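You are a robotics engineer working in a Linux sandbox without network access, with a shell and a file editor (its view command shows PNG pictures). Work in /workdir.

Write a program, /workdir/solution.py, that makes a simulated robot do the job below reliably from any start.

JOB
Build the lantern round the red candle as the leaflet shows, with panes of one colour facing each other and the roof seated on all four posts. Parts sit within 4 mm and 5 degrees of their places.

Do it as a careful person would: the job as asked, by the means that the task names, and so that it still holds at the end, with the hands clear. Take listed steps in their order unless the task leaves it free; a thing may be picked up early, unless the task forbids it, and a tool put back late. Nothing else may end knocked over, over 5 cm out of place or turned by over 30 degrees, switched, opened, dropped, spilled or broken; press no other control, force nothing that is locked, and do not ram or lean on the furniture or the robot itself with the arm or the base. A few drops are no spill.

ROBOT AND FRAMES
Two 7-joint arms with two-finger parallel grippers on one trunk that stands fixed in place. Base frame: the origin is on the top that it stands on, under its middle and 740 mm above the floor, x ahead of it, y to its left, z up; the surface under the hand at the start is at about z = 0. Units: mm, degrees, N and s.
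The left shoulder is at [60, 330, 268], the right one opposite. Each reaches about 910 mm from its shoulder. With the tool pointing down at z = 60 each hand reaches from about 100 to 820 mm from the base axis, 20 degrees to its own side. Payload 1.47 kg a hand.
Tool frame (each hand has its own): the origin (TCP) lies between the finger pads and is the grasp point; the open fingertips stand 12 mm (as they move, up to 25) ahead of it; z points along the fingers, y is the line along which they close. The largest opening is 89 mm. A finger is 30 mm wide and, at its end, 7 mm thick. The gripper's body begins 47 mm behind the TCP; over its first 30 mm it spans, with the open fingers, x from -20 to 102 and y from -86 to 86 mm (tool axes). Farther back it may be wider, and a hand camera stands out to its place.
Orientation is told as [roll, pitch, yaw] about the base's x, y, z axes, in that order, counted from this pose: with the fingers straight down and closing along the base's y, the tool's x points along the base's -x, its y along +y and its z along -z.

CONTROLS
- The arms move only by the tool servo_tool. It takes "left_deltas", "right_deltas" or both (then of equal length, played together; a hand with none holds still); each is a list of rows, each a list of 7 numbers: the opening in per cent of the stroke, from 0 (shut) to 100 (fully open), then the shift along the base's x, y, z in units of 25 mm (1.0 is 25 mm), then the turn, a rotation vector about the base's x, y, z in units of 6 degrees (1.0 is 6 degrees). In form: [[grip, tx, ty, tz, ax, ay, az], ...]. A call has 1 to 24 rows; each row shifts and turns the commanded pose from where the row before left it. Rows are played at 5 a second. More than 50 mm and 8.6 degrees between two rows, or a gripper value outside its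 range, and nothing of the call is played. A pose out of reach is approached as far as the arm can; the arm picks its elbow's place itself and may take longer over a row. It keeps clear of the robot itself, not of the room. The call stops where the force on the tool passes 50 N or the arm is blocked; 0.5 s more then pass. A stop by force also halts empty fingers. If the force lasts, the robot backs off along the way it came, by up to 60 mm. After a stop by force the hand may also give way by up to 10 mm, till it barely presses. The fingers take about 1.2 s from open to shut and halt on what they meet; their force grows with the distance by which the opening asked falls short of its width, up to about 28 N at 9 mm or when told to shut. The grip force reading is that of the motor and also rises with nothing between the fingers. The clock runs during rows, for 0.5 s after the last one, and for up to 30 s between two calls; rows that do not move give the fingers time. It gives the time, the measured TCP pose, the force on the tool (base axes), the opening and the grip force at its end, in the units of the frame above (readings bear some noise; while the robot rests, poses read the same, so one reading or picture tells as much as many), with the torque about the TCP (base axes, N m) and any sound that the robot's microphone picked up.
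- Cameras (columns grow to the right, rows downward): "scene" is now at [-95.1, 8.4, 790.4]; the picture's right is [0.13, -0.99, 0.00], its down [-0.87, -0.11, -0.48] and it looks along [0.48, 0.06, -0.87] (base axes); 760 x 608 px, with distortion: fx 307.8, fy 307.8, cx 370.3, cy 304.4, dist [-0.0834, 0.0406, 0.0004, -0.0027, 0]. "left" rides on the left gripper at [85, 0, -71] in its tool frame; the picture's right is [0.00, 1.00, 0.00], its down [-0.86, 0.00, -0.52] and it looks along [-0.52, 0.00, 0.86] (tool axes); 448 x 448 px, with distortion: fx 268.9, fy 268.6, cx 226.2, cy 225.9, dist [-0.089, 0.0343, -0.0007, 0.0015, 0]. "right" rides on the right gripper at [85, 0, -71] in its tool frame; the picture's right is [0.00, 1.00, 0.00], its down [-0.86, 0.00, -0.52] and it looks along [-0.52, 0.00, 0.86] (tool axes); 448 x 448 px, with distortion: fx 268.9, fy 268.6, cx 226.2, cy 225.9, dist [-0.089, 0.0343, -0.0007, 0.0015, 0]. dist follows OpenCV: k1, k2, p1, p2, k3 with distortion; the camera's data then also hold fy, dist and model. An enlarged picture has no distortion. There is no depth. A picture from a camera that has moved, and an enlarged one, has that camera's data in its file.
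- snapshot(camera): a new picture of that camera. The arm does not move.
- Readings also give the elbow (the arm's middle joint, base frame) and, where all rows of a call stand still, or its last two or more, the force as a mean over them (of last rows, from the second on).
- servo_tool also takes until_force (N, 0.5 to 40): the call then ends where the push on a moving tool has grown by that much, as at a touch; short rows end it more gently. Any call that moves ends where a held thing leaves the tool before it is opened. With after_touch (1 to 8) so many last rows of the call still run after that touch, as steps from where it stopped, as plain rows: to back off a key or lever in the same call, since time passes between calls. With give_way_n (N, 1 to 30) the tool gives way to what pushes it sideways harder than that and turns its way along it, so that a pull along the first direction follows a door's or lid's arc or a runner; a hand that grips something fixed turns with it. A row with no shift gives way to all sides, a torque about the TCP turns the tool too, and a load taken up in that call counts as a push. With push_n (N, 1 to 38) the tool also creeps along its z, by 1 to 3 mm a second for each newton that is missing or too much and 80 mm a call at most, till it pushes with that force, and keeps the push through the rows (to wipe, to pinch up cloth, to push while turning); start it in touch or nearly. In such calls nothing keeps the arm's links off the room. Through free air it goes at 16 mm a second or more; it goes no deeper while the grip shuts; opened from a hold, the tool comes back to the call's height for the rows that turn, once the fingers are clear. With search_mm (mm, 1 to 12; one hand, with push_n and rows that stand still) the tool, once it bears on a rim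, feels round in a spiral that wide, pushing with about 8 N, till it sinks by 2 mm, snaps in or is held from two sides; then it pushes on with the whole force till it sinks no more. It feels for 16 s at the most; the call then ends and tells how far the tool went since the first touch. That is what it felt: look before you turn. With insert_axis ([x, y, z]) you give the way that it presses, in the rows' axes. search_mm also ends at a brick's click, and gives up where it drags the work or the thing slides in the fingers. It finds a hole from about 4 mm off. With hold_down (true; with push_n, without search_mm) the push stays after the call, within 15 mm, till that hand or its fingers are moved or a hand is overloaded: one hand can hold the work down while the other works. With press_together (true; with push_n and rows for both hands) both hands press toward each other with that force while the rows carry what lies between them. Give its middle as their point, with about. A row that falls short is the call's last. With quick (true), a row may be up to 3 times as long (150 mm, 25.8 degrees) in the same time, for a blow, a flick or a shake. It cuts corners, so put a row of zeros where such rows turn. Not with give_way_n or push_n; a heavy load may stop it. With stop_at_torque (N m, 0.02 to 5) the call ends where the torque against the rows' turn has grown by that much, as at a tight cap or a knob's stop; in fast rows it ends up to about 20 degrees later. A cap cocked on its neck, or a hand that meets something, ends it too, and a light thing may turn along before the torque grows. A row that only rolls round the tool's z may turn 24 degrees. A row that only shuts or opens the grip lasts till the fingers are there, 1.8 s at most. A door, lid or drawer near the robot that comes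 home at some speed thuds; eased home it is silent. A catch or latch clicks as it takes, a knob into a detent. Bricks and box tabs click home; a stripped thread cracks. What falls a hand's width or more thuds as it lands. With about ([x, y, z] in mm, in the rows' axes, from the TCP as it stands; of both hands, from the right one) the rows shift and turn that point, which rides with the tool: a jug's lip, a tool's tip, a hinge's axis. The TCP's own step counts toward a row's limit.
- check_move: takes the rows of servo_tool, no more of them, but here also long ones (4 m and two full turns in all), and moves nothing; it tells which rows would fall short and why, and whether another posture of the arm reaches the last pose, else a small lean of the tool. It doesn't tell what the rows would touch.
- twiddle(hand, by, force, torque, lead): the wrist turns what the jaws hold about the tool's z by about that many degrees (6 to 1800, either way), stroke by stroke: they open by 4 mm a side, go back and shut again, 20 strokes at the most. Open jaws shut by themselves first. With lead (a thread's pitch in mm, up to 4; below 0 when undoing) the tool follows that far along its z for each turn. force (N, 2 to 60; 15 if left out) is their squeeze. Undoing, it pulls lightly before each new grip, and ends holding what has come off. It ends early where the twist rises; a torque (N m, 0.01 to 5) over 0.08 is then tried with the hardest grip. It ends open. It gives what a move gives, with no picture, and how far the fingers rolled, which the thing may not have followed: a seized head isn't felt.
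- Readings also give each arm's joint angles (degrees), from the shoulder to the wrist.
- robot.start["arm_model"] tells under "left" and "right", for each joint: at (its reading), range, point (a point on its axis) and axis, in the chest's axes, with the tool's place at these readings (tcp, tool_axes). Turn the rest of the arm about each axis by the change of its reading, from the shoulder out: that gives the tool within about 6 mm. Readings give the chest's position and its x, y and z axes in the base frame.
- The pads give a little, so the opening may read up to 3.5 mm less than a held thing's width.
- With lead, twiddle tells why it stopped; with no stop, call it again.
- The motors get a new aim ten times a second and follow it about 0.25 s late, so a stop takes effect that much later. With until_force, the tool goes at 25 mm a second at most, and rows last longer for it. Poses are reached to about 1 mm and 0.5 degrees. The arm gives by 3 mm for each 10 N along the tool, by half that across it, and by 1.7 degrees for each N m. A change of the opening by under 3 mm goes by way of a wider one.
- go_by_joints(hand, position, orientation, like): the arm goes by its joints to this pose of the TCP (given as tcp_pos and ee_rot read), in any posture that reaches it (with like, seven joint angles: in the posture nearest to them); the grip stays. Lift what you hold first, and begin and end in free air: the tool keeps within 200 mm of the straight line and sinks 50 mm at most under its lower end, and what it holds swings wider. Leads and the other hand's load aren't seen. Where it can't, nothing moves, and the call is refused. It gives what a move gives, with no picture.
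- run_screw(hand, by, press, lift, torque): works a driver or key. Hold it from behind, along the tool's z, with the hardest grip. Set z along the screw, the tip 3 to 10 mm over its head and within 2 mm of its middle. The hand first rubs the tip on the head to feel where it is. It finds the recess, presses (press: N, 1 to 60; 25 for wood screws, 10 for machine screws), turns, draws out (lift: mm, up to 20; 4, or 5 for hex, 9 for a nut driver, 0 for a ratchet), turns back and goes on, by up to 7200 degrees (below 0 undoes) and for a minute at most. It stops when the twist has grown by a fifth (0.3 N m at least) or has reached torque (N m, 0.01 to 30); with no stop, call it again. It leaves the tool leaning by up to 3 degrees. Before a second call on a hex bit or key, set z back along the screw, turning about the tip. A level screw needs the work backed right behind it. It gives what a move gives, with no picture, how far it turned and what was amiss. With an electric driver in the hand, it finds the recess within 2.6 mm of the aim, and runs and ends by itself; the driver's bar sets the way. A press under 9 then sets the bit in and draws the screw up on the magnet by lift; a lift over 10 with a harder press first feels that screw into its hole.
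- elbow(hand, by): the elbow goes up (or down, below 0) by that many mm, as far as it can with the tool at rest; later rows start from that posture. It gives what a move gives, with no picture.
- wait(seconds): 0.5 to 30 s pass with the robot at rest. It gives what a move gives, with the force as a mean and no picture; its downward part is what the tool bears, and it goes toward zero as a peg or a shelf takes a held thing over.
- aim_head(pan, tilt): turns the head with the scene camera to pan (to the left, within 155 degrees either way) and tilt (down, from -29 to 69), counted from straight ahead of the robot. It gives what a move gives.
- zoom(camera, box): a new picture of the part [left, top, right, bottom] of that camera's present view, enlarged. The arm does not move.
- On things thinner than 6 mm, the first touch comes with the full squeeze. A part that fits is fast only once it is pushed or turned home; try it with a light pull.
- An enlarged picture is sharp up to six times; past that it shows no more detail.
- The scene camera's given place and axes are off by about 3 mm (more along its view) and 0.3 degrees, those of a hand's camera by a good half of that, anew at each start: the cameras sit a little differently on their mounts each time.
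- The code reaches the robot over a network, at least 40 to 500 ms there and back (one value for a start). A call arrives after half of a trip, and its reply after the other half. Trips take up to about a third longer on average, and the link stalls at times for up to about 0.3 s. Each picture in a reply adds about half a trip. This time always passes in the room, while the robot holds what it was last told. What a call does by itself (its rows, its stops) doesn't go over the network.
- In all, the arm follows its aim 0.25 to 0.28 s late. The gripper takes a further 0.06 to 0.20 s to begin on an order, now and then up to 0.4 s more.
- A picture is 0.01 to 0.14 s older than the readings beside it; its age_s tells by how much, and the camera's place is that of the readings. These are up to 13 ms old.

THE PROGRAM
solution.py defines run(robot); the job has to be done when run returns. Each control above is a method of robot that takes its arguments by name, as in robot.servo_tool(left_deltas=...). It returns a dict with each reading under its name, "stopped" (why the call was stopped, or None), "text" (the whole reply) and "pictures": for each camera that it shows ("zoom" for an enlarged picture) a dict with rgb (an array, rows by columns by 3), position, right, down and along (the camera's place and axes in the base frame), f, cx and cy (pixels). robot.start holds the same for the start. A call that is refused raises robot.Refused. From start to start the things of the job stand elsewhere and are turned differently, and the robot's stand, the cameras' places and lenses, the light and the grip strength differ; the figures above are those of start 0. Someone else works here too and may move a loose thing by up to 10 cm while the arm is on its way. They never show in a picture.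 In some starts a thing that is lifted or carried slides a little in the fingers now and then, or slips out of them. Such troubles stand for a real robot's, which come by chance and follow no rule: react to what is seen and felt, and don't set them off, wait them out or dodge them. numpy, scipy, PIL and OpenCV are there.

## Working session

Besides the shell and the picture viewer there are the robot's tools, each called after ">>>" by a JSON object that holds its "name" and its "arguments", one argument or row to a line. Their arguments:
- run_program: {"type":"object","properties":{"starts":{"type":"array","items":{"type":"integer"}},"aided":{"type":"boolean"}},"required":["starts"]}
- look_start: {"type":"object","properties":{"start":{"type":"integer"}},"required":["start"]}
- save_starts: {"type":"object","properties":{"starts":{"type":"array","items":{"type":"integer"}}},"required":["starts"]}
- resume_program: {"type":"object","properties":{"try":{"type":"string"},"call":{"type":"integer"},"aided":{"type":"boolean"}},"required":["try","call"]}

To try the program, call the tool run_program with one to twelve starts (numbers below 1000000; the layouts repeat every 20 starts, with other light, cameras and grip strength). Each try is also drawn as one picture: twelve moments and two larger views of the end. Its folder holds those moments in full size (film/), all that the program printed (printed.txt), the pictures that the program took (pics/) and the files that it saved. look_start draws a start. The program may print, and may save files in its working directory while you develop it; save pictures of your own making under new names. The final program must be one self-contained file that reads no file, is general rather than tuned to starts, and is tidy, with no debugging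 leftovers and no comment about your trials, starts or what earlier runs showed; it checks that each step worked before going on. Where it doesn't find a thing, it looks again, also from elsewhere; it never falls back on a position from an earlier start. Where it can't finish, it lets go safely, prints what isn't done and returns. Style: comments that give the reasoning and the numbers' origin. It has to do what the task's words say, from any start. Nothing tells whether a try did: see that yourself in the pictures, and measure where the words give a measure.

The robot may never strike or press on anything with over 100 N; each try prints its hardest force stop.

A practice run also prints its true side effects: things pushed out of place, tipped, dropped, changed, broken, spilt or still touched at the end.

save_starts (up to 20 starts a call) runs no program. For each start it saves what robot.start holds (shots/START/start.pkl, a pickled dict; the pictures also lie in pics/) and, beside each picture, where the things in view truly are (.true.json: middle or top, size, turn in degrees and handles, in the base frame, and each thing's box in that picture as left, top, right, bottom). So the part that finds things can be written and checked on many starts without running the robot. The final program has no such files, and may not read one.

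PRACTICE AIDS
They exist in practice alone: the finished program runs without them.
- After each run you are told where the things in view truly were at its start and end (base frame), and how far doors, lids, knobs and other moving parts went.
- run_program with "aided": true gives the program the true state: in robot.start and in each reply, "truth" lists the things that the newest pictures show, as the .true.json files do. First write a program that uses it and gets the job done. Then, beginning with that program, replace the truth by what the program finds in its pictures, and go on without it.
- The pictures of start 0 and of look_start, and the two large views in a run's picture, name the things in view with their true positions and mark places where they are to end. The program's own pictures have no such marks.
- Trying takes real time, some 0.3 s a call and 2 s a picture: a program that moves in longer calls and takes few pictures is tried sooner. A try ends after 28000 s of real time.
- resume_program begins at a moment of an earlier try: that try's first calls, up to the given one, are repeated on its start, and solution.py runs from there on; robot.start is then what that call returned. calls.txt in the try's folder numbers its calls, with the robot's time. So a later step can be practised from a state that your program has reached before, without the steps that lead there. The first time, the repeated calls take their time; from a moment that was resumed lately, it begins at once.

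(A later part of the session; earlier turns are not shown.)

View /workdir/dev/sheet0.png

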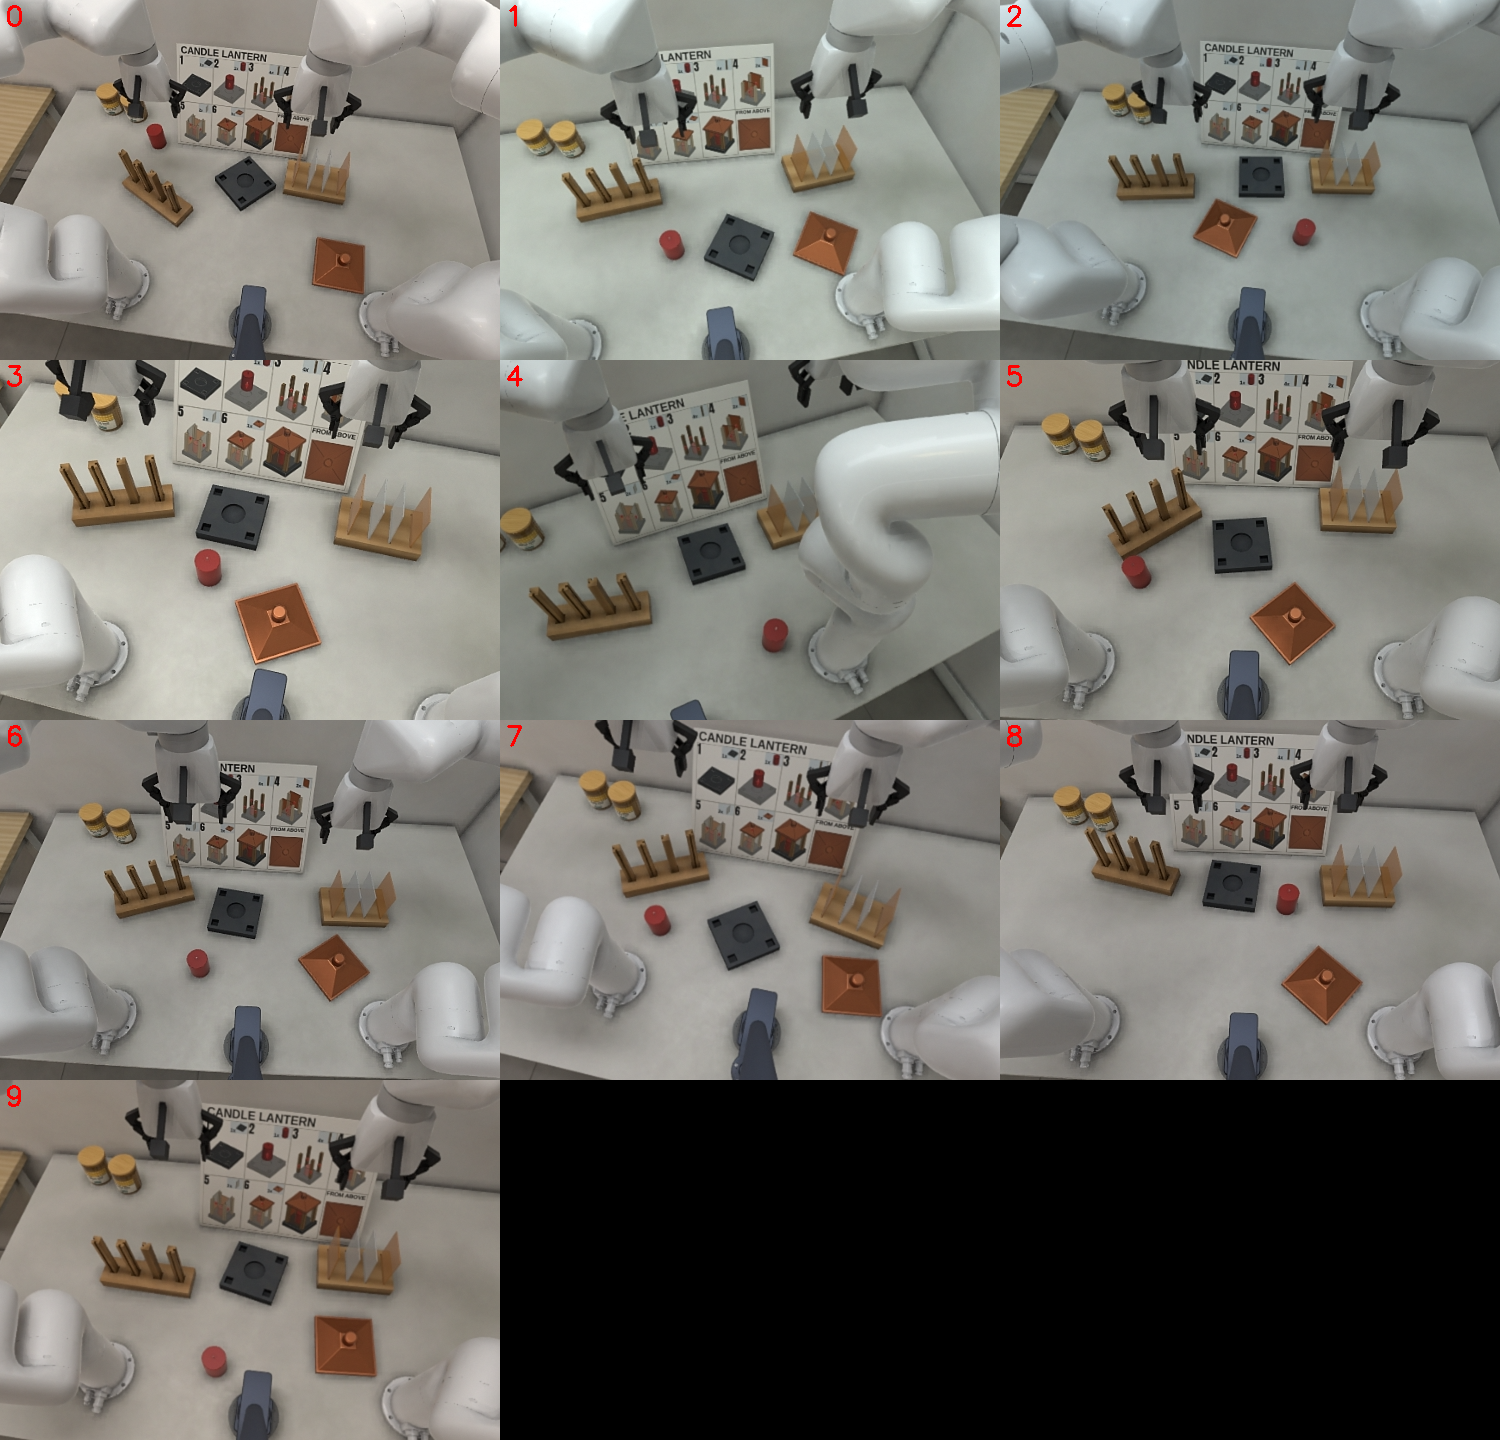

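View /workdir/dev/sheet1.png

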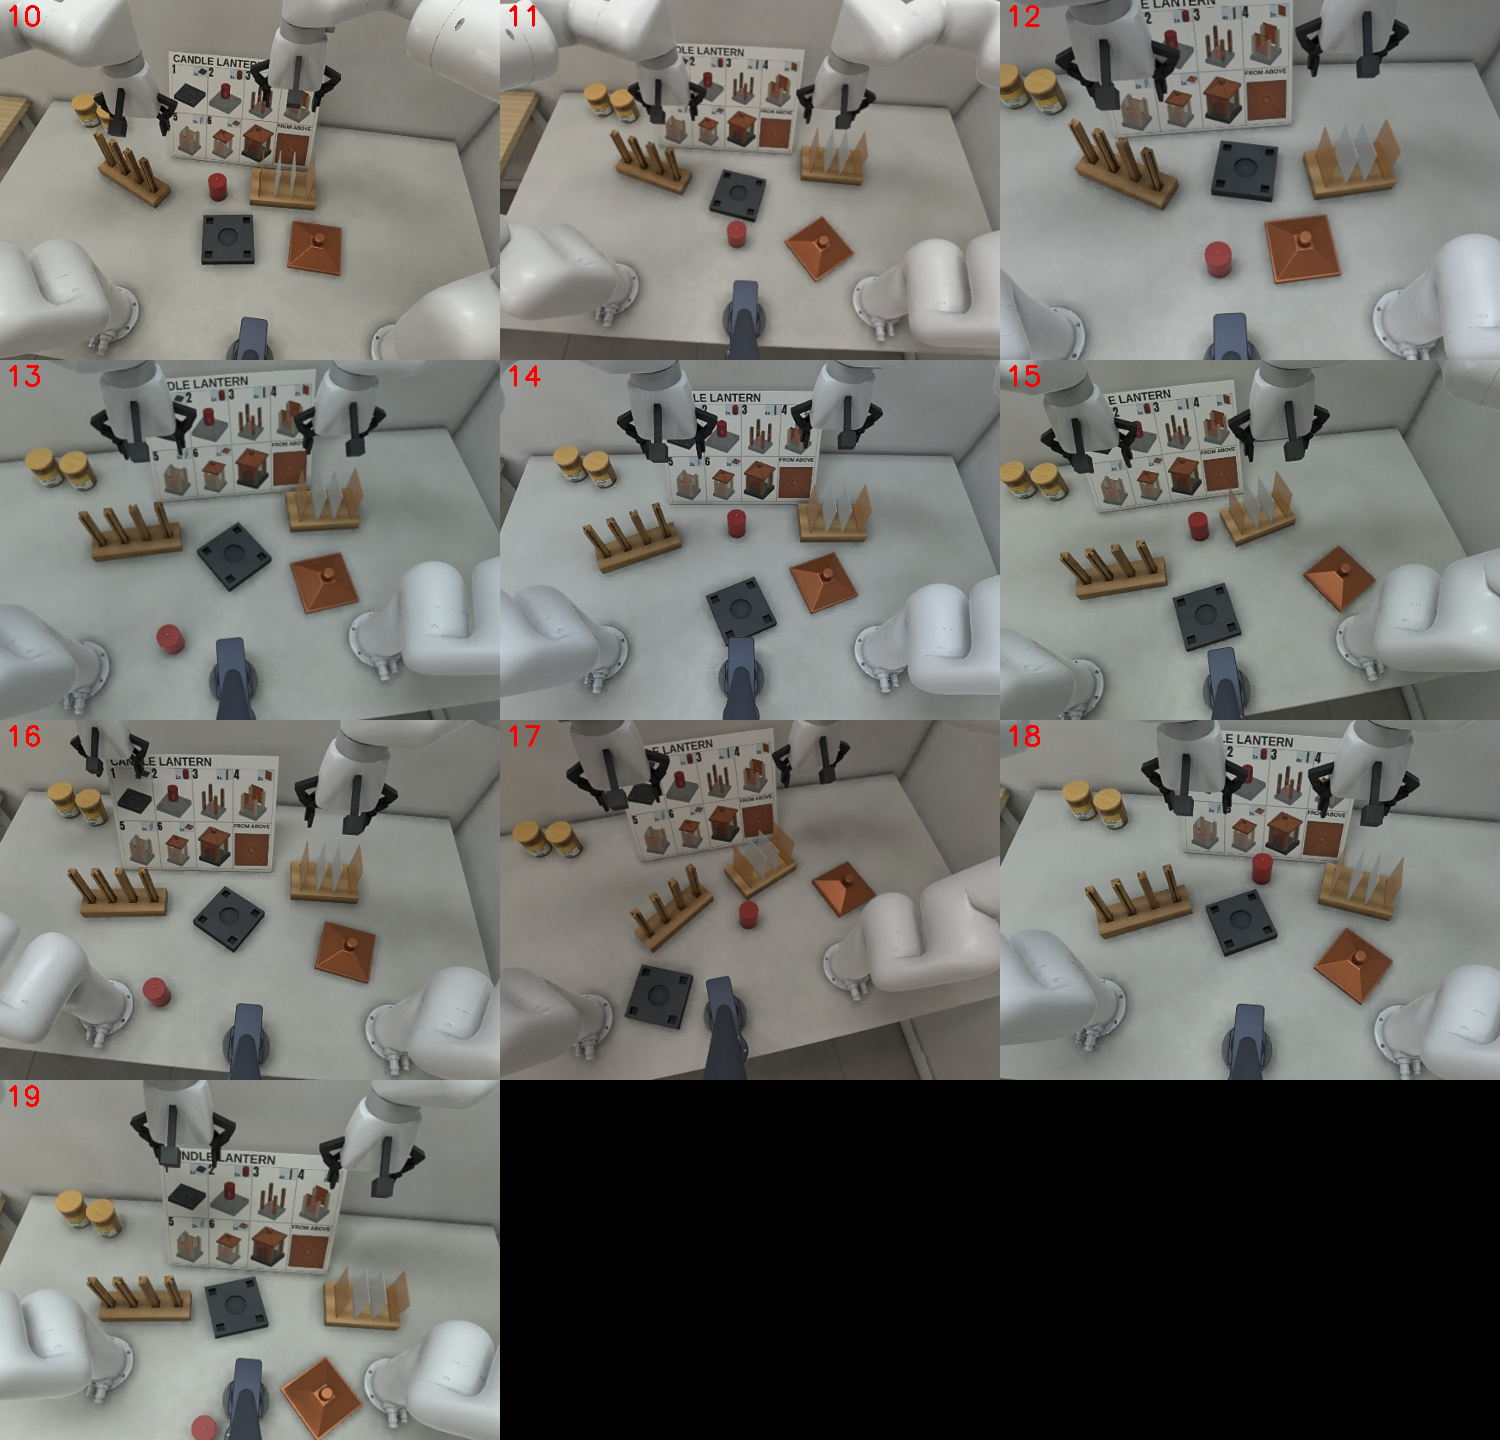

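```bash
cd /workdir; cat > solution.py <<'E'
import numpy as np
def run(robot):
    s=robot.start
    def mv(dl,dr):
        n=int(max(np.linalg.norm(dl),np.linalg.norm(dr))/40)+1
        return robot.servo_tool(left_deltas=[[100,*(np.array(dl)/25/n),0,0,0]]*n,right_deltas=[[100,*(np.array(dr)/25/n),0,0,0]]*n)
    r=mv(np.array([400,450,400])-s['left_tcp_pos'],np.array([400,-400,400])-s['right_tcp_pos'])
    print(r['text']); print(r.keys(), r['pictures'].keys())
    r=robot.snapshot(camera='scene')
    print(r['text']);print(r.keys())
    for b in ([300,135,450,270],[300,140,380,215],[370,140,450,215],[300,195,380,265],[370,195,450,265],[335,245,415,320],[240,240,330,330],[405,235,490,310],[430,330,505,400]):
        r=robot.zoom(camera='scene',box=b)
        p=r['pictures']['zoom']
        print({k:(v if k!='rgb' else v.shape) for k,v in p.items()})
    print(r['text'])
E
```

```text
(no output)
```

>>> {"name": "run_program", "arguments": {
  "starts": [0]
}}

```text
start 0: the program ran to its end; ended at 4 s after 11 calls; force stops 0; side effects: none; picture: runs/003_start0/film.png
truly, at the start (base frame, mm): lantern foot middle [403.0, 62.0, 12.0], turned 44.0 degrees; pillar candle middle [526.0, 364.0, 40.0], turned -100.0 degrees; grooved post middle [361.0, 383.0, 83.0], turned 60.0 degrees; grooved post middle [333.0, 336.0, 83.0], turned 150.0 degrees; grooved post middle [306.0, 288.0, 83.0], turned -30.0 degrees; grooved post middle [279.0, 240.0, 83.0], turned 150.0 degrees; amber pane middle [438.0, -84.0, 68.0], turned -5.0 degrees; frosted pane middle [434.0, -128.0, 68.0], turned -5.0 degrees; amber pane middle [427.0, -215.0, 68.0], turned -5.0 degrees; frosted pane middle [431.0, -168.0, 68.0], turned -5.0 degrees; lantern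 roof middle [182.0, -219.0, 33.0], turned 86.0 degrees; post block middle [320.0, 312.0, 15.0], turned -120.0 degrees; pane block middle [433.0, -148.0, 15.0], turned -95.0 degrees; leaflet middle [621.0, 87.0, 133.0], turned -92.0 degrees; wooden lid middle [638.0, 470.0, 79.0], turned -96.0 degrees; candle middle [638.0, 470.0, 40.0], turned -96.0 degrees
truly, at the end (base frame, mm): lantern foot middle [403.0, 62.0, 12.0], turned 44.0 degrees; pillar candle middle [526.0, 364.0, 40.0], turned -100.0 degrees; grooved post middle [361.0, 383.0, 83.0], turned 60.0 degrees; grooved post middle [333.0, 336.0, 83.0], turned 150.0 degrees; grooved post middle [306.0, 288.0, 83.0], turned -30.0 degrees; grooved post middle [279.0, 240.0, 83.0], turned 150.0 degrees; amber pane middle [438.0, -84.0, 68.0], turned -5.0 degrees; frosted pane middle [434.0, -128.0, 68.0], turned -5.0 degrees; amber pane middle [427.0, -215.0, 68.0], turned -5.0 degrees; frosted pane middle [431.0, -168.0, 68.0], turned -5.0 degrees; lantern roof middle [182.0, -219.0, 33.0], turned 86.0 degrees; wooden lid middle [638.0, 470.0, 79.0], turned -96.0 degrees; post block middle [320.0, 312.0, 15.0], turned -120.0 degrees; wooden lid middle [663.0, 565.0, 79.0], turned -82.0 degrees; candle middle [638.0, 470.0, 40.0], turned -96.0 degrees
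a turn about the tool's z of", 'chest position', 'chest axes', 'head pan, tilt', 'pictures']) dict_keys([])
taken
dict_keys(['stopped', 'text', 'taken', 'pictures'])
{'position': array([-95.1,   8.3, 790.4]), 'right': array([ 0.1271, -0.9919,  0.    ]), 'down': array([-0.8677, -0.1112, -0.4845]), 'along': array([ 0.4806,  0.0616, -0.8748]), 'f': 1334.3, 'cx': 356.9, 'cy': 756.0, 'age_s': 0.03, 'rgb': (607, 760, 3)}
{'position': array([-95.1,   8.3, 790.4]), 'right': array([ 0.1271, -0.9919,  0.    ]), 'down': array([-0.8677, -0.1112, -0.4845]), 'along': array([ 0.4806,  0.0616, -0.8748]), 'f': 2381.3, 'cx': 618.0, 'cy': 1303.3, 'age_s': 0.017, 'rgb': (607, 760, 3)}
{'position': array([-95.1,   8.3, 790.4]), 'right': array([ 0.1271, -0.9919,  0.    ]), 'down': array([-0.8677, -0.1112, -0.4845]), 'along': array([ 0.4806,  0.0616, -0.8748]), 'f': 2363.4, 'cx': 65.1, 'cy': 1298.0, 'age_s': 0.028, 'rgb': (607, 760, 3)}
{'position': array([-95.1,   8.3, 790.4]), 'right': array([ 0.1271, -0.9919,  0.    ]), 'down': array([-0.8677, -0.1112, -0.4845]), 'along': array([ 0.4806,  0.0616, -0.8748]), 'f': 2616.3, 'cx': 639.6, 'cy': 942.1, 'age_s': 0.038, 'rgb': (607, 760, 3)}
{'position': array([-95.1,   8.3, 790.4]), 'right': array([ 0.1271, -0.9919,  0.    ]), 'down': array([-0.8677, -0.1112, -0.4845]), 'along': array([ 0.4806,  0.0616, -0.8748]), 'f': 2600.8, 'cx': 37.8, 'cy': 940.1, 'age_s': 0.025, 'rgb': (607, 760, 3)}
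{'position': array([-95.1,   8.3, 790.4]), 'right': array([ 0.1271, -0.9919,  0.    ]), 'down': array([-0.8677, -0.1112, -0.4845]), 'along': array([ 0.4806,  0.0616, -0.8748]), 'f': 2477.8, 'cx': 341.3, 'cy': 480.9, 'age_s': 0.035, 'rgb': (607, 760, 3)}
{'position': array([-95.1,   8.3, 790.4]), 'right': array([ 0.1271, -0.9919,  0.    ]), 'down': array([-0.8677, -0.1112, -0.4845]), 'along': array([ 0.4806,  0.0616, -0.8748]), 'f': 2044.9, 'cx': 952.5, 'cy': 434.7, 'age_s': 0.035, 'rgb': (607, 760, 3)}
{'position': array([-95.1,   8.3, 790.4]), 'right': array([ 0.1271, -0.9919,  0.    ]), 'down': array([-0.8677, -0.1112, -0.4845]), 'along': array([ 0.4806,  0.0616, -0.8748]), 'f': 2444.9, 'cx': -243.3, 'cy': 561.4, 'age_s': 0.045, 'rgb': (607, 760, 3)}
{'position': array([-95.1,   8.3, 790.4]), 'right': array([ 0.1271, -0.9919,  0.    ]), 'down': array([-0.8677, -0.1112, -0.4845]), 'along': array([ 0.4806,  0.0616, -0.8748]), 'f': 2588.6, 'cx': -453.8, 'cy': -216.4, 'age_s': 0.045, 'rgb': (607, 760, 3)}
8.41 times; it has an f, cx and cy of its own
```

```bash
cd /workdir; ls runs/003_start0 runs/003_start0/pics runs/003_start0/film; cat runs/003_start0/printed.txt | head -30; cat runs/003_start0/calls.txt; cat > dev/mont.py <<'E'
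import sys,cv2,numpy as np
# usage: mont.py out cols scale files...
out,cols,sc=sys.argv[1],int(sys.argv[2]),float(sys.argv[3])
ims=[]
for f in sys.argv[4:]:
    im=cv2.imread(f); im=cv2.resize(im,None,fx=sc,fy=sc,interpolation=cv2.INTER_AREA if sc<1 else cv2.INTER_CUBIC)
    cv2.putText(im,'/'.join(f.split('/')[-1:]),(3,14),0,0.45,(0,255,255),1); ims.append(im)
H=max(i.shape[0] for i in ims);W=max(i.shape[1] for i in ims)
rows=(len(ims)+cols-1)//cols
o=np.zeros((rows*H,cols*W,3),np.uint8)
for k,i in enumerate(ims): o[k//cols*H:k//cols*H+i.shape[0],k%cols*W:k%cols*W+i.shape[1]]=i
cv2.imwrite(out,o)
E
cd runs/003_start0/pics; z=($(ls *zoom*.png)); python3 /workdir/dev/mont.py /workdir/dev/a.png 2 1 ${z[@]:1:4};  python3 /workdir/dev/mont.py /workdir/dev/b.png 2 1 ${z[@]:5:4}
```

```text
runs/003_start0:
calls.txt
film
film.png
pics
printed.txt
solution.py

runs/003_start0/film:
00_0s.png
01_0s.png
02_0s.png
03_2s.png
04_2s.png
05_2s.png
06_2s.png
07_2s.png
08_2s.png
09_4s.png
10_4s.png
11_4s.png

runs/003_start0/pics:
000_left.json
000_left.png
000_right.json
000_right.png
000_scene.json
000_scene.png
002_scene.json
002_scene.png
003_zoom.json
003_zoom.png
004_zoom.json
004_zoom.png
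005_zoom.json
005_zoom.png
006_zoom.json
006_zoom.png
007_zoom.json
007_zoom.png
008_zoom.json
008_zoom.png
009_zoom.json
009_zoom.png
010_zoom.json
010_zoom.png
011_zoom.json
011_zoom.png
t: 2.4
left_tcp_pos: [398.7, 448.8, 402.2]
left_ee_rot: [-0.1, -0.1, 0.0]
left_contact_force: [0.2, -0.3, 0.3]
left_wrist_torque: [-0.03, -0.01, 0.01]
left_gripper_width: 88.9
left_finger_force: 0.0
left_joint angles: [60.1, -43.5, -47.6, 106.9, -31.4, 103.4, -166.5]
left_elbow: [8.7, 501.6, 507.4]
right_tcp_pos: [401.9, -401.2, 402.0]
right_ee_rot: [0.2, -0.1, 0.0]
right_contact_force: [0.7, -0.2, 0.4]
right_wrist_torque: [0.04, 0.02, 0.02]
right_gripper_width: 88.8
right_finger_force: 0.0
right_joint angles: [35.2, -29.4, -32.8, 110.2, -15.3, 94.8, -175.5]
right_elbow: [-8.6, -413.8, 546.1]
left joints allow a turn about the tool's z of: [50.0, -360.0]
right joints allow a turn about the tool's z of: [360.0, -60.0]
chest position: [0.0, 0.0, 268.0]
chest axes: [[1.0, 0.0, 0.0], [0.0, 1.0, 0.0], [0.0, 0.0, 1.0]]
head pan, tilt: [7.3, 61.0]
dict_keys(['stopped', 'text', 't', 'left_tcp_pos', 'left_ee_rot', 'left_contact_force', 'left_wrist_torque', 'left_gripper_width', 'left_finger_force', 'left_joint angles', 'left_elbow', 'right_tcp_pos', 'right_ee_rot', 'right_contact_force', 'right_wrist_torque', 'right_gripper_width', 'right_finger_force', 'right_joint angles', 'right_elbow', "left joints allow a turn about the tool's z of", "right joints allow a turn about the tool's z of", 'chest position', 'chest axes', 'head pan, tilt', 'pictures']) dict_keys([])
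taken
dict_keys(['stopped', 'text', 'taken', 'pictures'])
{'position': array([-95.1,   8.3, 790.4]), 'right': array([ 0.1271, -0.9919,  0.    ]), 'down': array([-0.8677, -0.1112, -0.4845]), 'along': array([ 0.4806,  0.0616, -0.8748]), 'f': 1334.3, 'cx': 356.9, 'cy': 756.0, 'age_s': 0.03, 'rgb': (607, 760, 3)}
{'position': array([-95.1,   8.3, 790.4]), 'right': array([ 0.1271, -0.9919,  0.    ]), 'down': array([-0.8677, -0.1112, -0.4845]), 'along': array([ 0.4806,  0.0616, -0.8748]), 'f': 2381.3, 'cx': 618.0, 'cy': 1303.3, 'age_s': 0.017, 'rgb': (607, 760, 3)}
{'position': array([-95.1,   8.3, 790.4]), 'right': array([ 0.1271, -0.9919,  0.    ]), 'down': array([-0.8677, -0.1112, -0.4845]), 'along': array([ 0.4806,  0.0616, -0.8748]), 'f': 2363.4, 'cx': 65.1, 'cy': 1298.0, 'age_s': 0.028, 'rgb': (607, 760, 3)}
{'position': array([-95.1,   8.3, 790.4]), 'right': array([ 0.1271, -0.9919,  0.    ]), 'down': array([-0.8677, -0.1112, -0.4845]), 'along': array([ 0.4806,  0.0616, -0.8748]), 'f': 2616.3, 'cx': 639.6, 'cy': 942.1, 'age_s': 0.038, 'rgb': (607, 760, 3)}
{'position': array([-95.1,   8.3, 790.4]), 'right': array([ 0.1271, -0.9919,  0.    ]), 'down': array([-0.8677, -0.1112, -0.4845]), 'along': array([ 0.4806,  0.0616, -0.8748]), 'f': 2600.8, 'cx': 37.8, 'cy': 940.1, 'age_s': 0.025, 'rgb': (607, 760, 3)}
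1 2.4 s servo_tool
2 2.5 s snapshot
3 2.6 s zoom
4 2.7 s zoom
5 2.8 s zoom
6 2.9 s zoom
7 3.0 s zoom
8 3.1 s zoom
9 3.2 s zoom
10 3.4 s zoom
11 3.5 s zoom
```

View /workdir/dev/a.png

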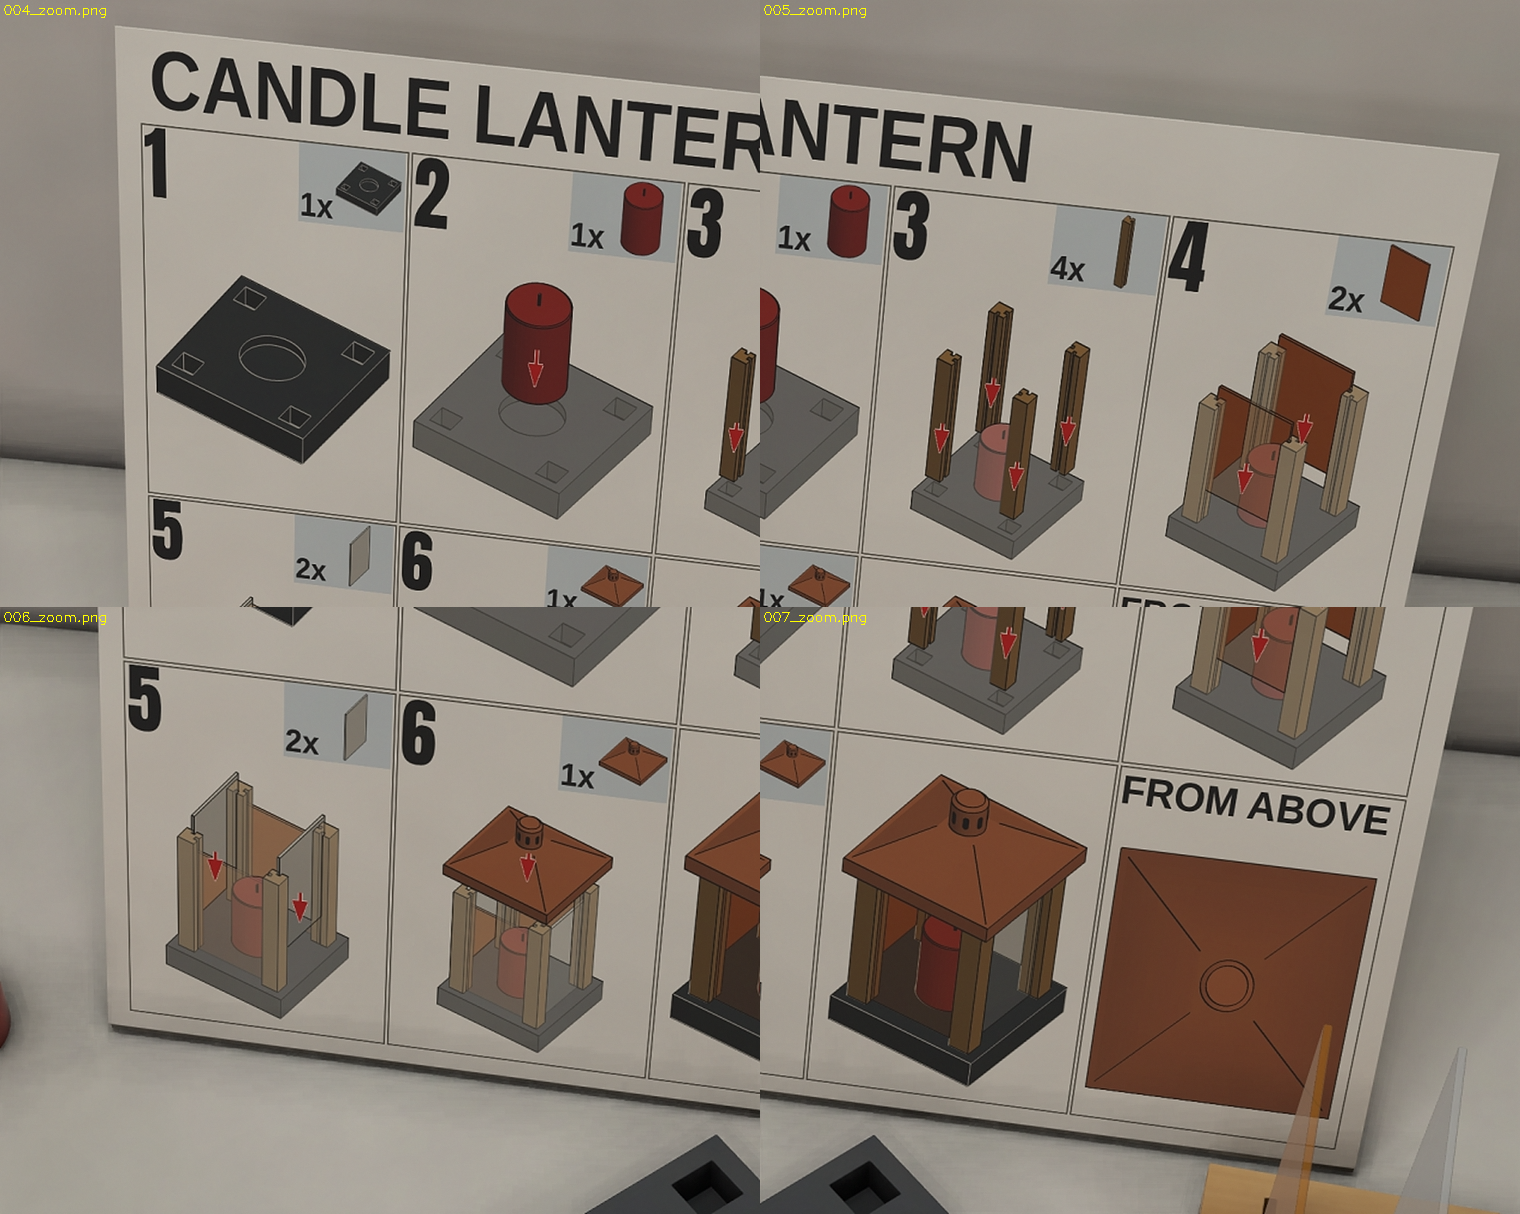

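View /workdir/dev/b.png

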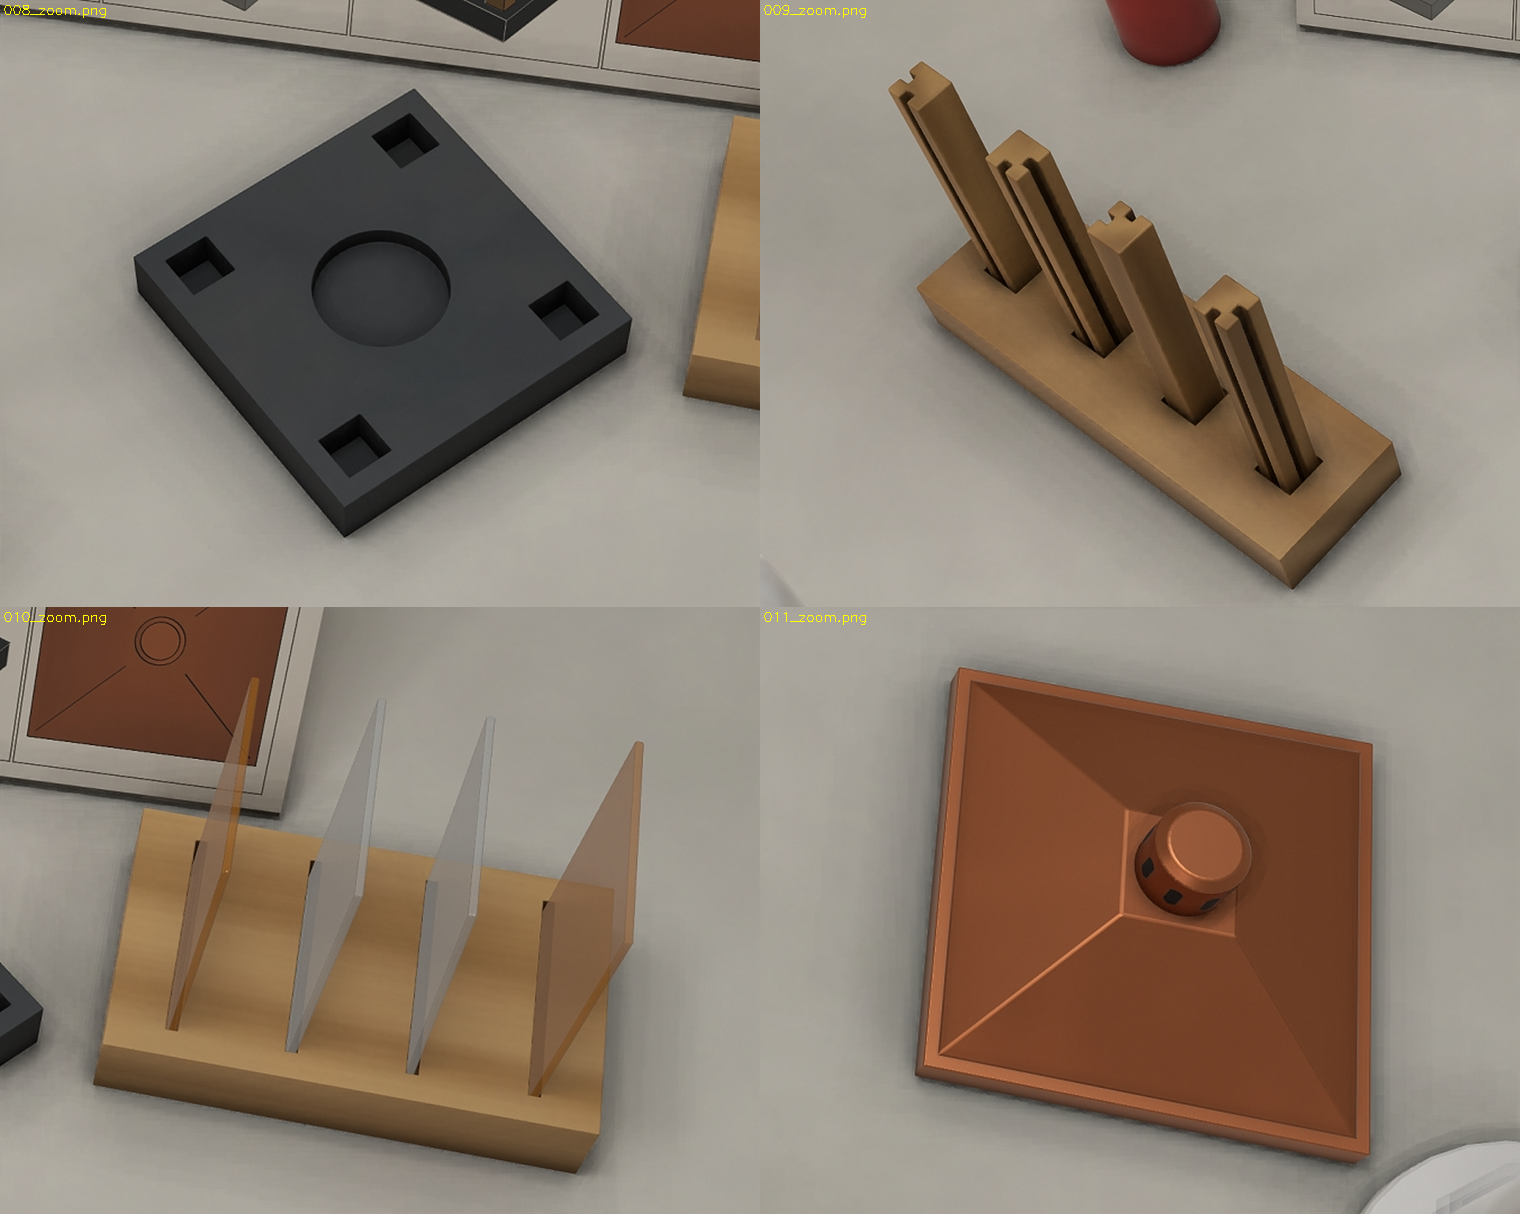

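```bash
cd /workdir; cat > dev/bp.py <<'E'
import json,numpy as np
def bp(js,pts,z):
    c=json.load(open(js));out=[]
    for u,v in pts:
        d=np.array(c['along'])+np.array(c['right'])*(u-c['cx'])/c['f']+np.array(c['down'])*(v-c['cy'])/c['f']
        p=np.array(c['position']);out.append(p+d*(z-p[2])/d[2])
    return np.array(out)
if __name__=='__main__':
    np.set_printoptions(precision=1,suppress=True)
    j='runs/003_start0/pics/008_zoom.json'
    C=bp(j,[(414,89),(134,258),(345,506),(632,319)],24);c=C.mean(0);print(C,c,np.linalg.norm(C-np.roll(C,1,0),axis=1))
    e=(C[0]-C[1]+C[3]-C[2]);e/=np.linalg.norm(e);R=np.array([e,[-e[1],e[0],0],[0,0,1]])
    for s in ([(405,113),(372,137),(405,167),(439,143)],[(206,236),(166,263),(194,295),(235,269)],[(566,281),(528,307),(561,340),(600,314)],[(360,414),(319,442),(350,477),(391,448)],[(381,230),(311,288),(381,347),(451,288)]):
        print((bp(j,s,24)-c)@R.T)
E
python3 dev/bp.py
cat > solution.py <<'E'
import numpy as np
from scipy.spatial.transform import Rotation as Rot
def run(robot):
    s=robot.start
    T={}
    for t in s['truth']: T.setdefault(t['name'],[]).append(t)
    print(s['truth'][0])
    cur={h:[np.array(s[h+'_tcp_pos'],float),Rot.from_euler('xyz',s[h+'_ee_rot'],degrees=True)] for h in('left','right')}
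    def mv(h,p,rpy,g=100):
        p=np.array(p,float);R=Rot.from_euler('xyz',rpy,degrees=True)
        d=p-cur[h][0];w=np.degrees((R*cur[h][1].inv()).as_rotvec())
        n=int(max(np.linalg.norm(d)/40,np.linalg.norm(w)/8))+1
        r=robot.servo_tool(**{h+'_deltas':[[g,*(d/25/n),*(w/6/n)]]*n})
        cur[h]=[np.array(r[h+'_tcp_pos']),Rot.from_euler('xyz',r[h+'_ee_rot'],degrees=True)]
        print(h,p,rpy,'->',r[h+'_tcp_pos'],r[h+'_ee_rot'],r[h+'_joint angles'],r['stopped'],r[h+" joints allow a turn about the tool's z of"] if h+" joints allow a turn about the tool's z of" in r else '')
        r=robot.wait(seconds=0.5)
        cur[h]=[np.array(r[h+'_tcp_pos']),Rot.from_euler('xyz',r[h+'_ee_rot'],degrees=True)]
        print('    ',r[h+'_tcp_pos'],r[h+'_ee_rot'])
        return r
    def zoom(h,target,half):
        p0,R=cur[h]
        A=R.as_matrix()@np.diag([-1,1,-1.])
        c=p0+A@[85,0,-71]; M=A@np.array([[0,1,0],[-.856,0,-.517],[-.517,0,.856]]).T
        q=M.T@(np.array(target)-c);u=226+269*q[0]/q[2];v=226+269*q[1]/q[2];w=269*half/q[2]
        b=[int(max(0,u-w)),int(max(0,v-w)),int(min(448,u+w)),int(min(448,v+w))]
        r=robot.zoom(camera=h,box=b);p=r['pictures']['zoom'];print(b,{k:(v if k!='rgb' else v.shape) for k,v in p.items()},r['text'])
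    f=np.array(T['lantern foot'][0]['centre']);f[2]=24
    mv('right',[400,-350,350],[0,0,0])
    mv('left',[f[0],f[1],260],[0,0,0])
    for yaw in (0,60,120,180,240):
        for z in (260,130):
            mv('left',[f[0],f[1],z],[0,0,yaw]);zoom('left',f,100)
        mv('left',[f[0],f[1],260],[0,0,yaw])
    mv('left',[f[0],f[1],260],[0,0,120])
    mv('left',[f[0],f[1],260],[0,0,0])
    p=np.array(T['grooved post'][1]['centre']);p[2]=158
    for yaw in (60,150):
        mv('left',[p[0],p[1],260],[0,0,yaw]);robot.snapshot(camera='left');zoom('left',p,25)
        mv('left',[p[0],p[1],200],[0,0,yaw]);robot.snapshot(camera='left');zoom('left',p,25)
        mv('left',[p[0],p[1],260],[0,0,yaw])
    mv('left',[350,330,350],[0,0,90])
    mv('right',[400,-100,300],[0,0,-90])
    mv('right',[350,-50,300],[0,0,-180]);robot.snapshot(camera='right')
    mv('right',[350,-50,300],[0,-40,-180]);robot.snapshot(camera='right')
    mv('right',[350,-50,300],[0,-70,-180]);robot.snapshot(camera='right')
E
```

```text
[[501.7  56.4  24. ]
 [410.2 150.8  24. ]
 [316.1  59.7  24. ]
 [406.8 -34.9  24. ]] [408.7  58.   24. ] [131.7 131.5 131.  131.1]
[[55.9 58.7  0. ]
 [38.8 57.1  0. ]
 [40.4 38.4  0. ]
 [57.7 39.6  0. ]]
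[[-38.6  57.6   0. ]
 [-57.5  56.5   0. ]
 [-57.3  38.7   0. ]
 [-38.5  39.1   0. ]]
[[ 56.7 -38.4   0. ]
 [ 38.2 -39.    0. ]
 [ 38.9 -57.3   0. ]
 [ 57.5 -57.1   0. ]]
[[-38.7 -38.6   0. ]
 [-57.4 -39.2   0. ]
 [-57.1 -57.2   0. ]
 [-38.3 -56.4   0. ]]
[[ 15.6  20.7   0. ]
 [-20.9  15.4   0. ]
 [-15.6 -20.5   0. ]
 [ 20.6 -15.5   0. ]]
```

>>> {"name": "run_program", "arguments": {
  "starts": [0],
  "aided": true
}}

```text
start 0: the program ran to its end; ended at 95 s after 81 calls; force stops 0; side effects: none; picture: runs/004_start0/film.png
truly, at the start (base frame, mm): lantern foot middle [403.0, 62.0, 12.0], turned 44.0 degrees; pillar candle middle [526.0, 364.0, 40.0], turned -100.0 degrees; grooved post middle [361.0, 383.0, 83.0], turned 60.0 degrees; grooved post middle [333.0, 336.0, 83.0], turned 150.0 degrees; grooved post middle [306.0, 288.0, 83.0], turned -30.0 degrees; grooved post middle [279.0, 240.0, 83.0], turned 150.0 degrees; amber pane middle [438.0, -84.0, 68.0], turned -5.0 degrees; frosted pane middle [434.0, -128.0, 68.0], turned -5.0 degrees; amber pane middle [427.0, -215.0, 68.0], turned -5.0 degrees; frosted pane middle [431.0, -168.0, 68.0], turned -5.0 degrees; lantern roof middle [182.0, -219.0, 33.0], turned 86.0 degrees; post block middle [320.0, 312.0, 15.0], turned -120.0 degrees; pane block middle [433.0, -148.0, 15.0], turned -95.0 degrees; leaflet middle [621.0, 87.0, 133.0], turned -92.0 degrees; wooden lid middle [638.0, 470.0, 79.0], turned -96.0 degrees; candle middle [638.0, 470.0, 40.0], turned -96.0 degrees
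truly, at the end (base frame, mm): lantern foot middle [403.0, 62.0, 12.0], turned 44.0 degrees; pillar candle middle [526.0, 364.0, 40.0], turned -100.0 degrees; grooved post middle [361.0, 383.0, 83.0], turned 60.0 degrees; grooved post middle [333.0, 336.0, 83.0], turned 150.0 degrees; grooved post middle [306.0, 288.0, 83.0], turned -30.0 degrees; grooved post middle [279.0, 240.0, 83.0], turned 150.0 degrees; amber pane middle [438.0, -84.0, 68.0], turned -5.0 degrees; frosted pane middle [434.0, -128.0, 68.0], turned -5.0 degrees; amber pane middle [427.0, -215.0, 68.0], turned -5.0 degrees; frosted pane middle [431.0, -168.0, 68.0], turned -5.0 degrees; lantern roof middle [182.0, -219.0, 33.0], turned 86.0 degrees; pane block middle [433.0, -148.0, 15.0], turned -95.0 degrees; post block middle [320.0, 312.0, 15.0], turned -120.0 degrees; leaflet middle [621.0, 87.0, 133.0], turned -92.0 degrees; wooden lid middle [638.0, 470.0, 79.0], turned -96.0 degrees; candle middle [638.0, 470.0, 40.0], turned -96.0 degrees
': 1228.7, 'cx': 260.0, 'cy': 88.7, 'age_s': 0.045, 'rgb': (448, 448, 3)} 4.57 times; it has an f, cx and cy of its own
left [333. 336. 260.] [0, 0, 60] -> [334.3, 338.5, 260.9] [0.1, 0.1, 60.2] [46.8, -52.3, -35.1, 144.5, -27.2, 83.1, -92.7] None [140.0, -360.0]
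     [334.3, 338.4, 261.0] [0.1, 0.1, 60.2]
left [333. 336. 260.] [0, 0, 150] -> [334.3, 335.2, 258.5] [-0.2, -0.4, 149.9] [23.8, -43.5, -19.0, 146.1, -13.6, 76.4, -17.0] None [230.0, -290.0]
     [334.3, 335.1, 258.5] [-0.2, -0.3, 149.7]
[191, 169, 261, 240] {'position': array([408.1, 292.2, 329.2]), 'right': array([-0.5035, -0.864 , -0.0033]), 'down': array([-0.7382,  0.4282,  0.5213]), 'along': array([-0.4489,  0.2649, -0.8534]), 'f': 1687.0, 'cx': 225.3, 'cy': 359.2, 'age_s': 0.042, 'rgb': (448, 448, 3)} 6.27 times; it has an f, cx and cy of its own
left [333. 336. 200.] [0, 0, 150] -> [332.2, 333.9, 199.1] [0.0, 0.1, 150.2] [22.5, -42.2, -21.0, 155.3, -15.3, 65.7, -16.7] None [210.0, -270.0]
     [332.0, 333.9, 198.8] [-0.1, 0.2, 150.2]
[173, 207, 269, 303] {'position': array([405.8, 292.1, 270.2]), 'right': array([-0.4969, -0.8678, -0.0016]), 'down': array([-0.7456,  0.426 ,  0.5124]), 'along': array([-0.444 ,  0.2558, -0.8587]), 'f': 1240.8, 'cx': 248.7, 'cy': 87.6, 'age_s': 0.04, 'rgb': (448, 448, 3)} 4.61 times; it has an f, cx and cy of its own
left [333. 336. 260.] [0, 0, 150] -> [332.8, 336.1, 260.4] [0.0, 0.1, 149.7] [24.0, -44.3, -19.4, 146.2, -13.8, 76.6, -17.3] None [230.0, -290.0]
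     [332.9, 336.2, 260.1] [0.1, 0.0, 149.7]
left [350. 330. 350.] [0, 0, 90] -> [350.8, 332.1, 350.3] [-0.3, 0.0, 90.3] [42.5, -43.3, -27.4, 128.2, -18.4, 91.4, -68.4] None [170.0, -350.0]
     [350.8, 332.2, 350.6] [-0.2, 0.0, 90.5]
right [ 400. -100.  300.] [0, 0, -90] -> [401.6, -101.4, 301.8] [0.2, -0.1, -89.9] [25.5, -13.4, 7.5, 118.8, 1.6, 74.4, -57.8] None [240.0, -120.0]
     [401.6, -101.4, 301.7] [0.2, -0.1, -89.9]
right [350. -50. 300.] [0, 0, -180] -> [349.8, -49.0, 300.4] [-0.2, 0.2, 179.8] [18.8, -16.2, 22.2, 120.4, 6.3, 74.4, 38.7] None [170.0, -220.0]
     [349.6, -49.1, 300.4] [-0.3, 0.1, 179.7]
right [350. -50. 300.] [0, -40, -180] -> [351.3, -48.7, 301.3] [-0.2, -40.0, -179.7] [15.5, 13.4, 17.9, 91.8, 18.1, 108.9, 34.6] None [140.0, -210.0]
     [351.2, -48.6, 301.2] [-0.1, -40.0, -179.7]
right [350. -50. 300.] [0, -70, -180] -> [348.5, -48.7, 299.0] [-0.1, -70.0, -179.9] [13.1, 34.0, 17.9, 77.4, 29.2, 129.5, 39.7] None [150.0, -300.0]
     [348.5, -48.8, 299.0] [-0.1, -70.0, -179.9]
```

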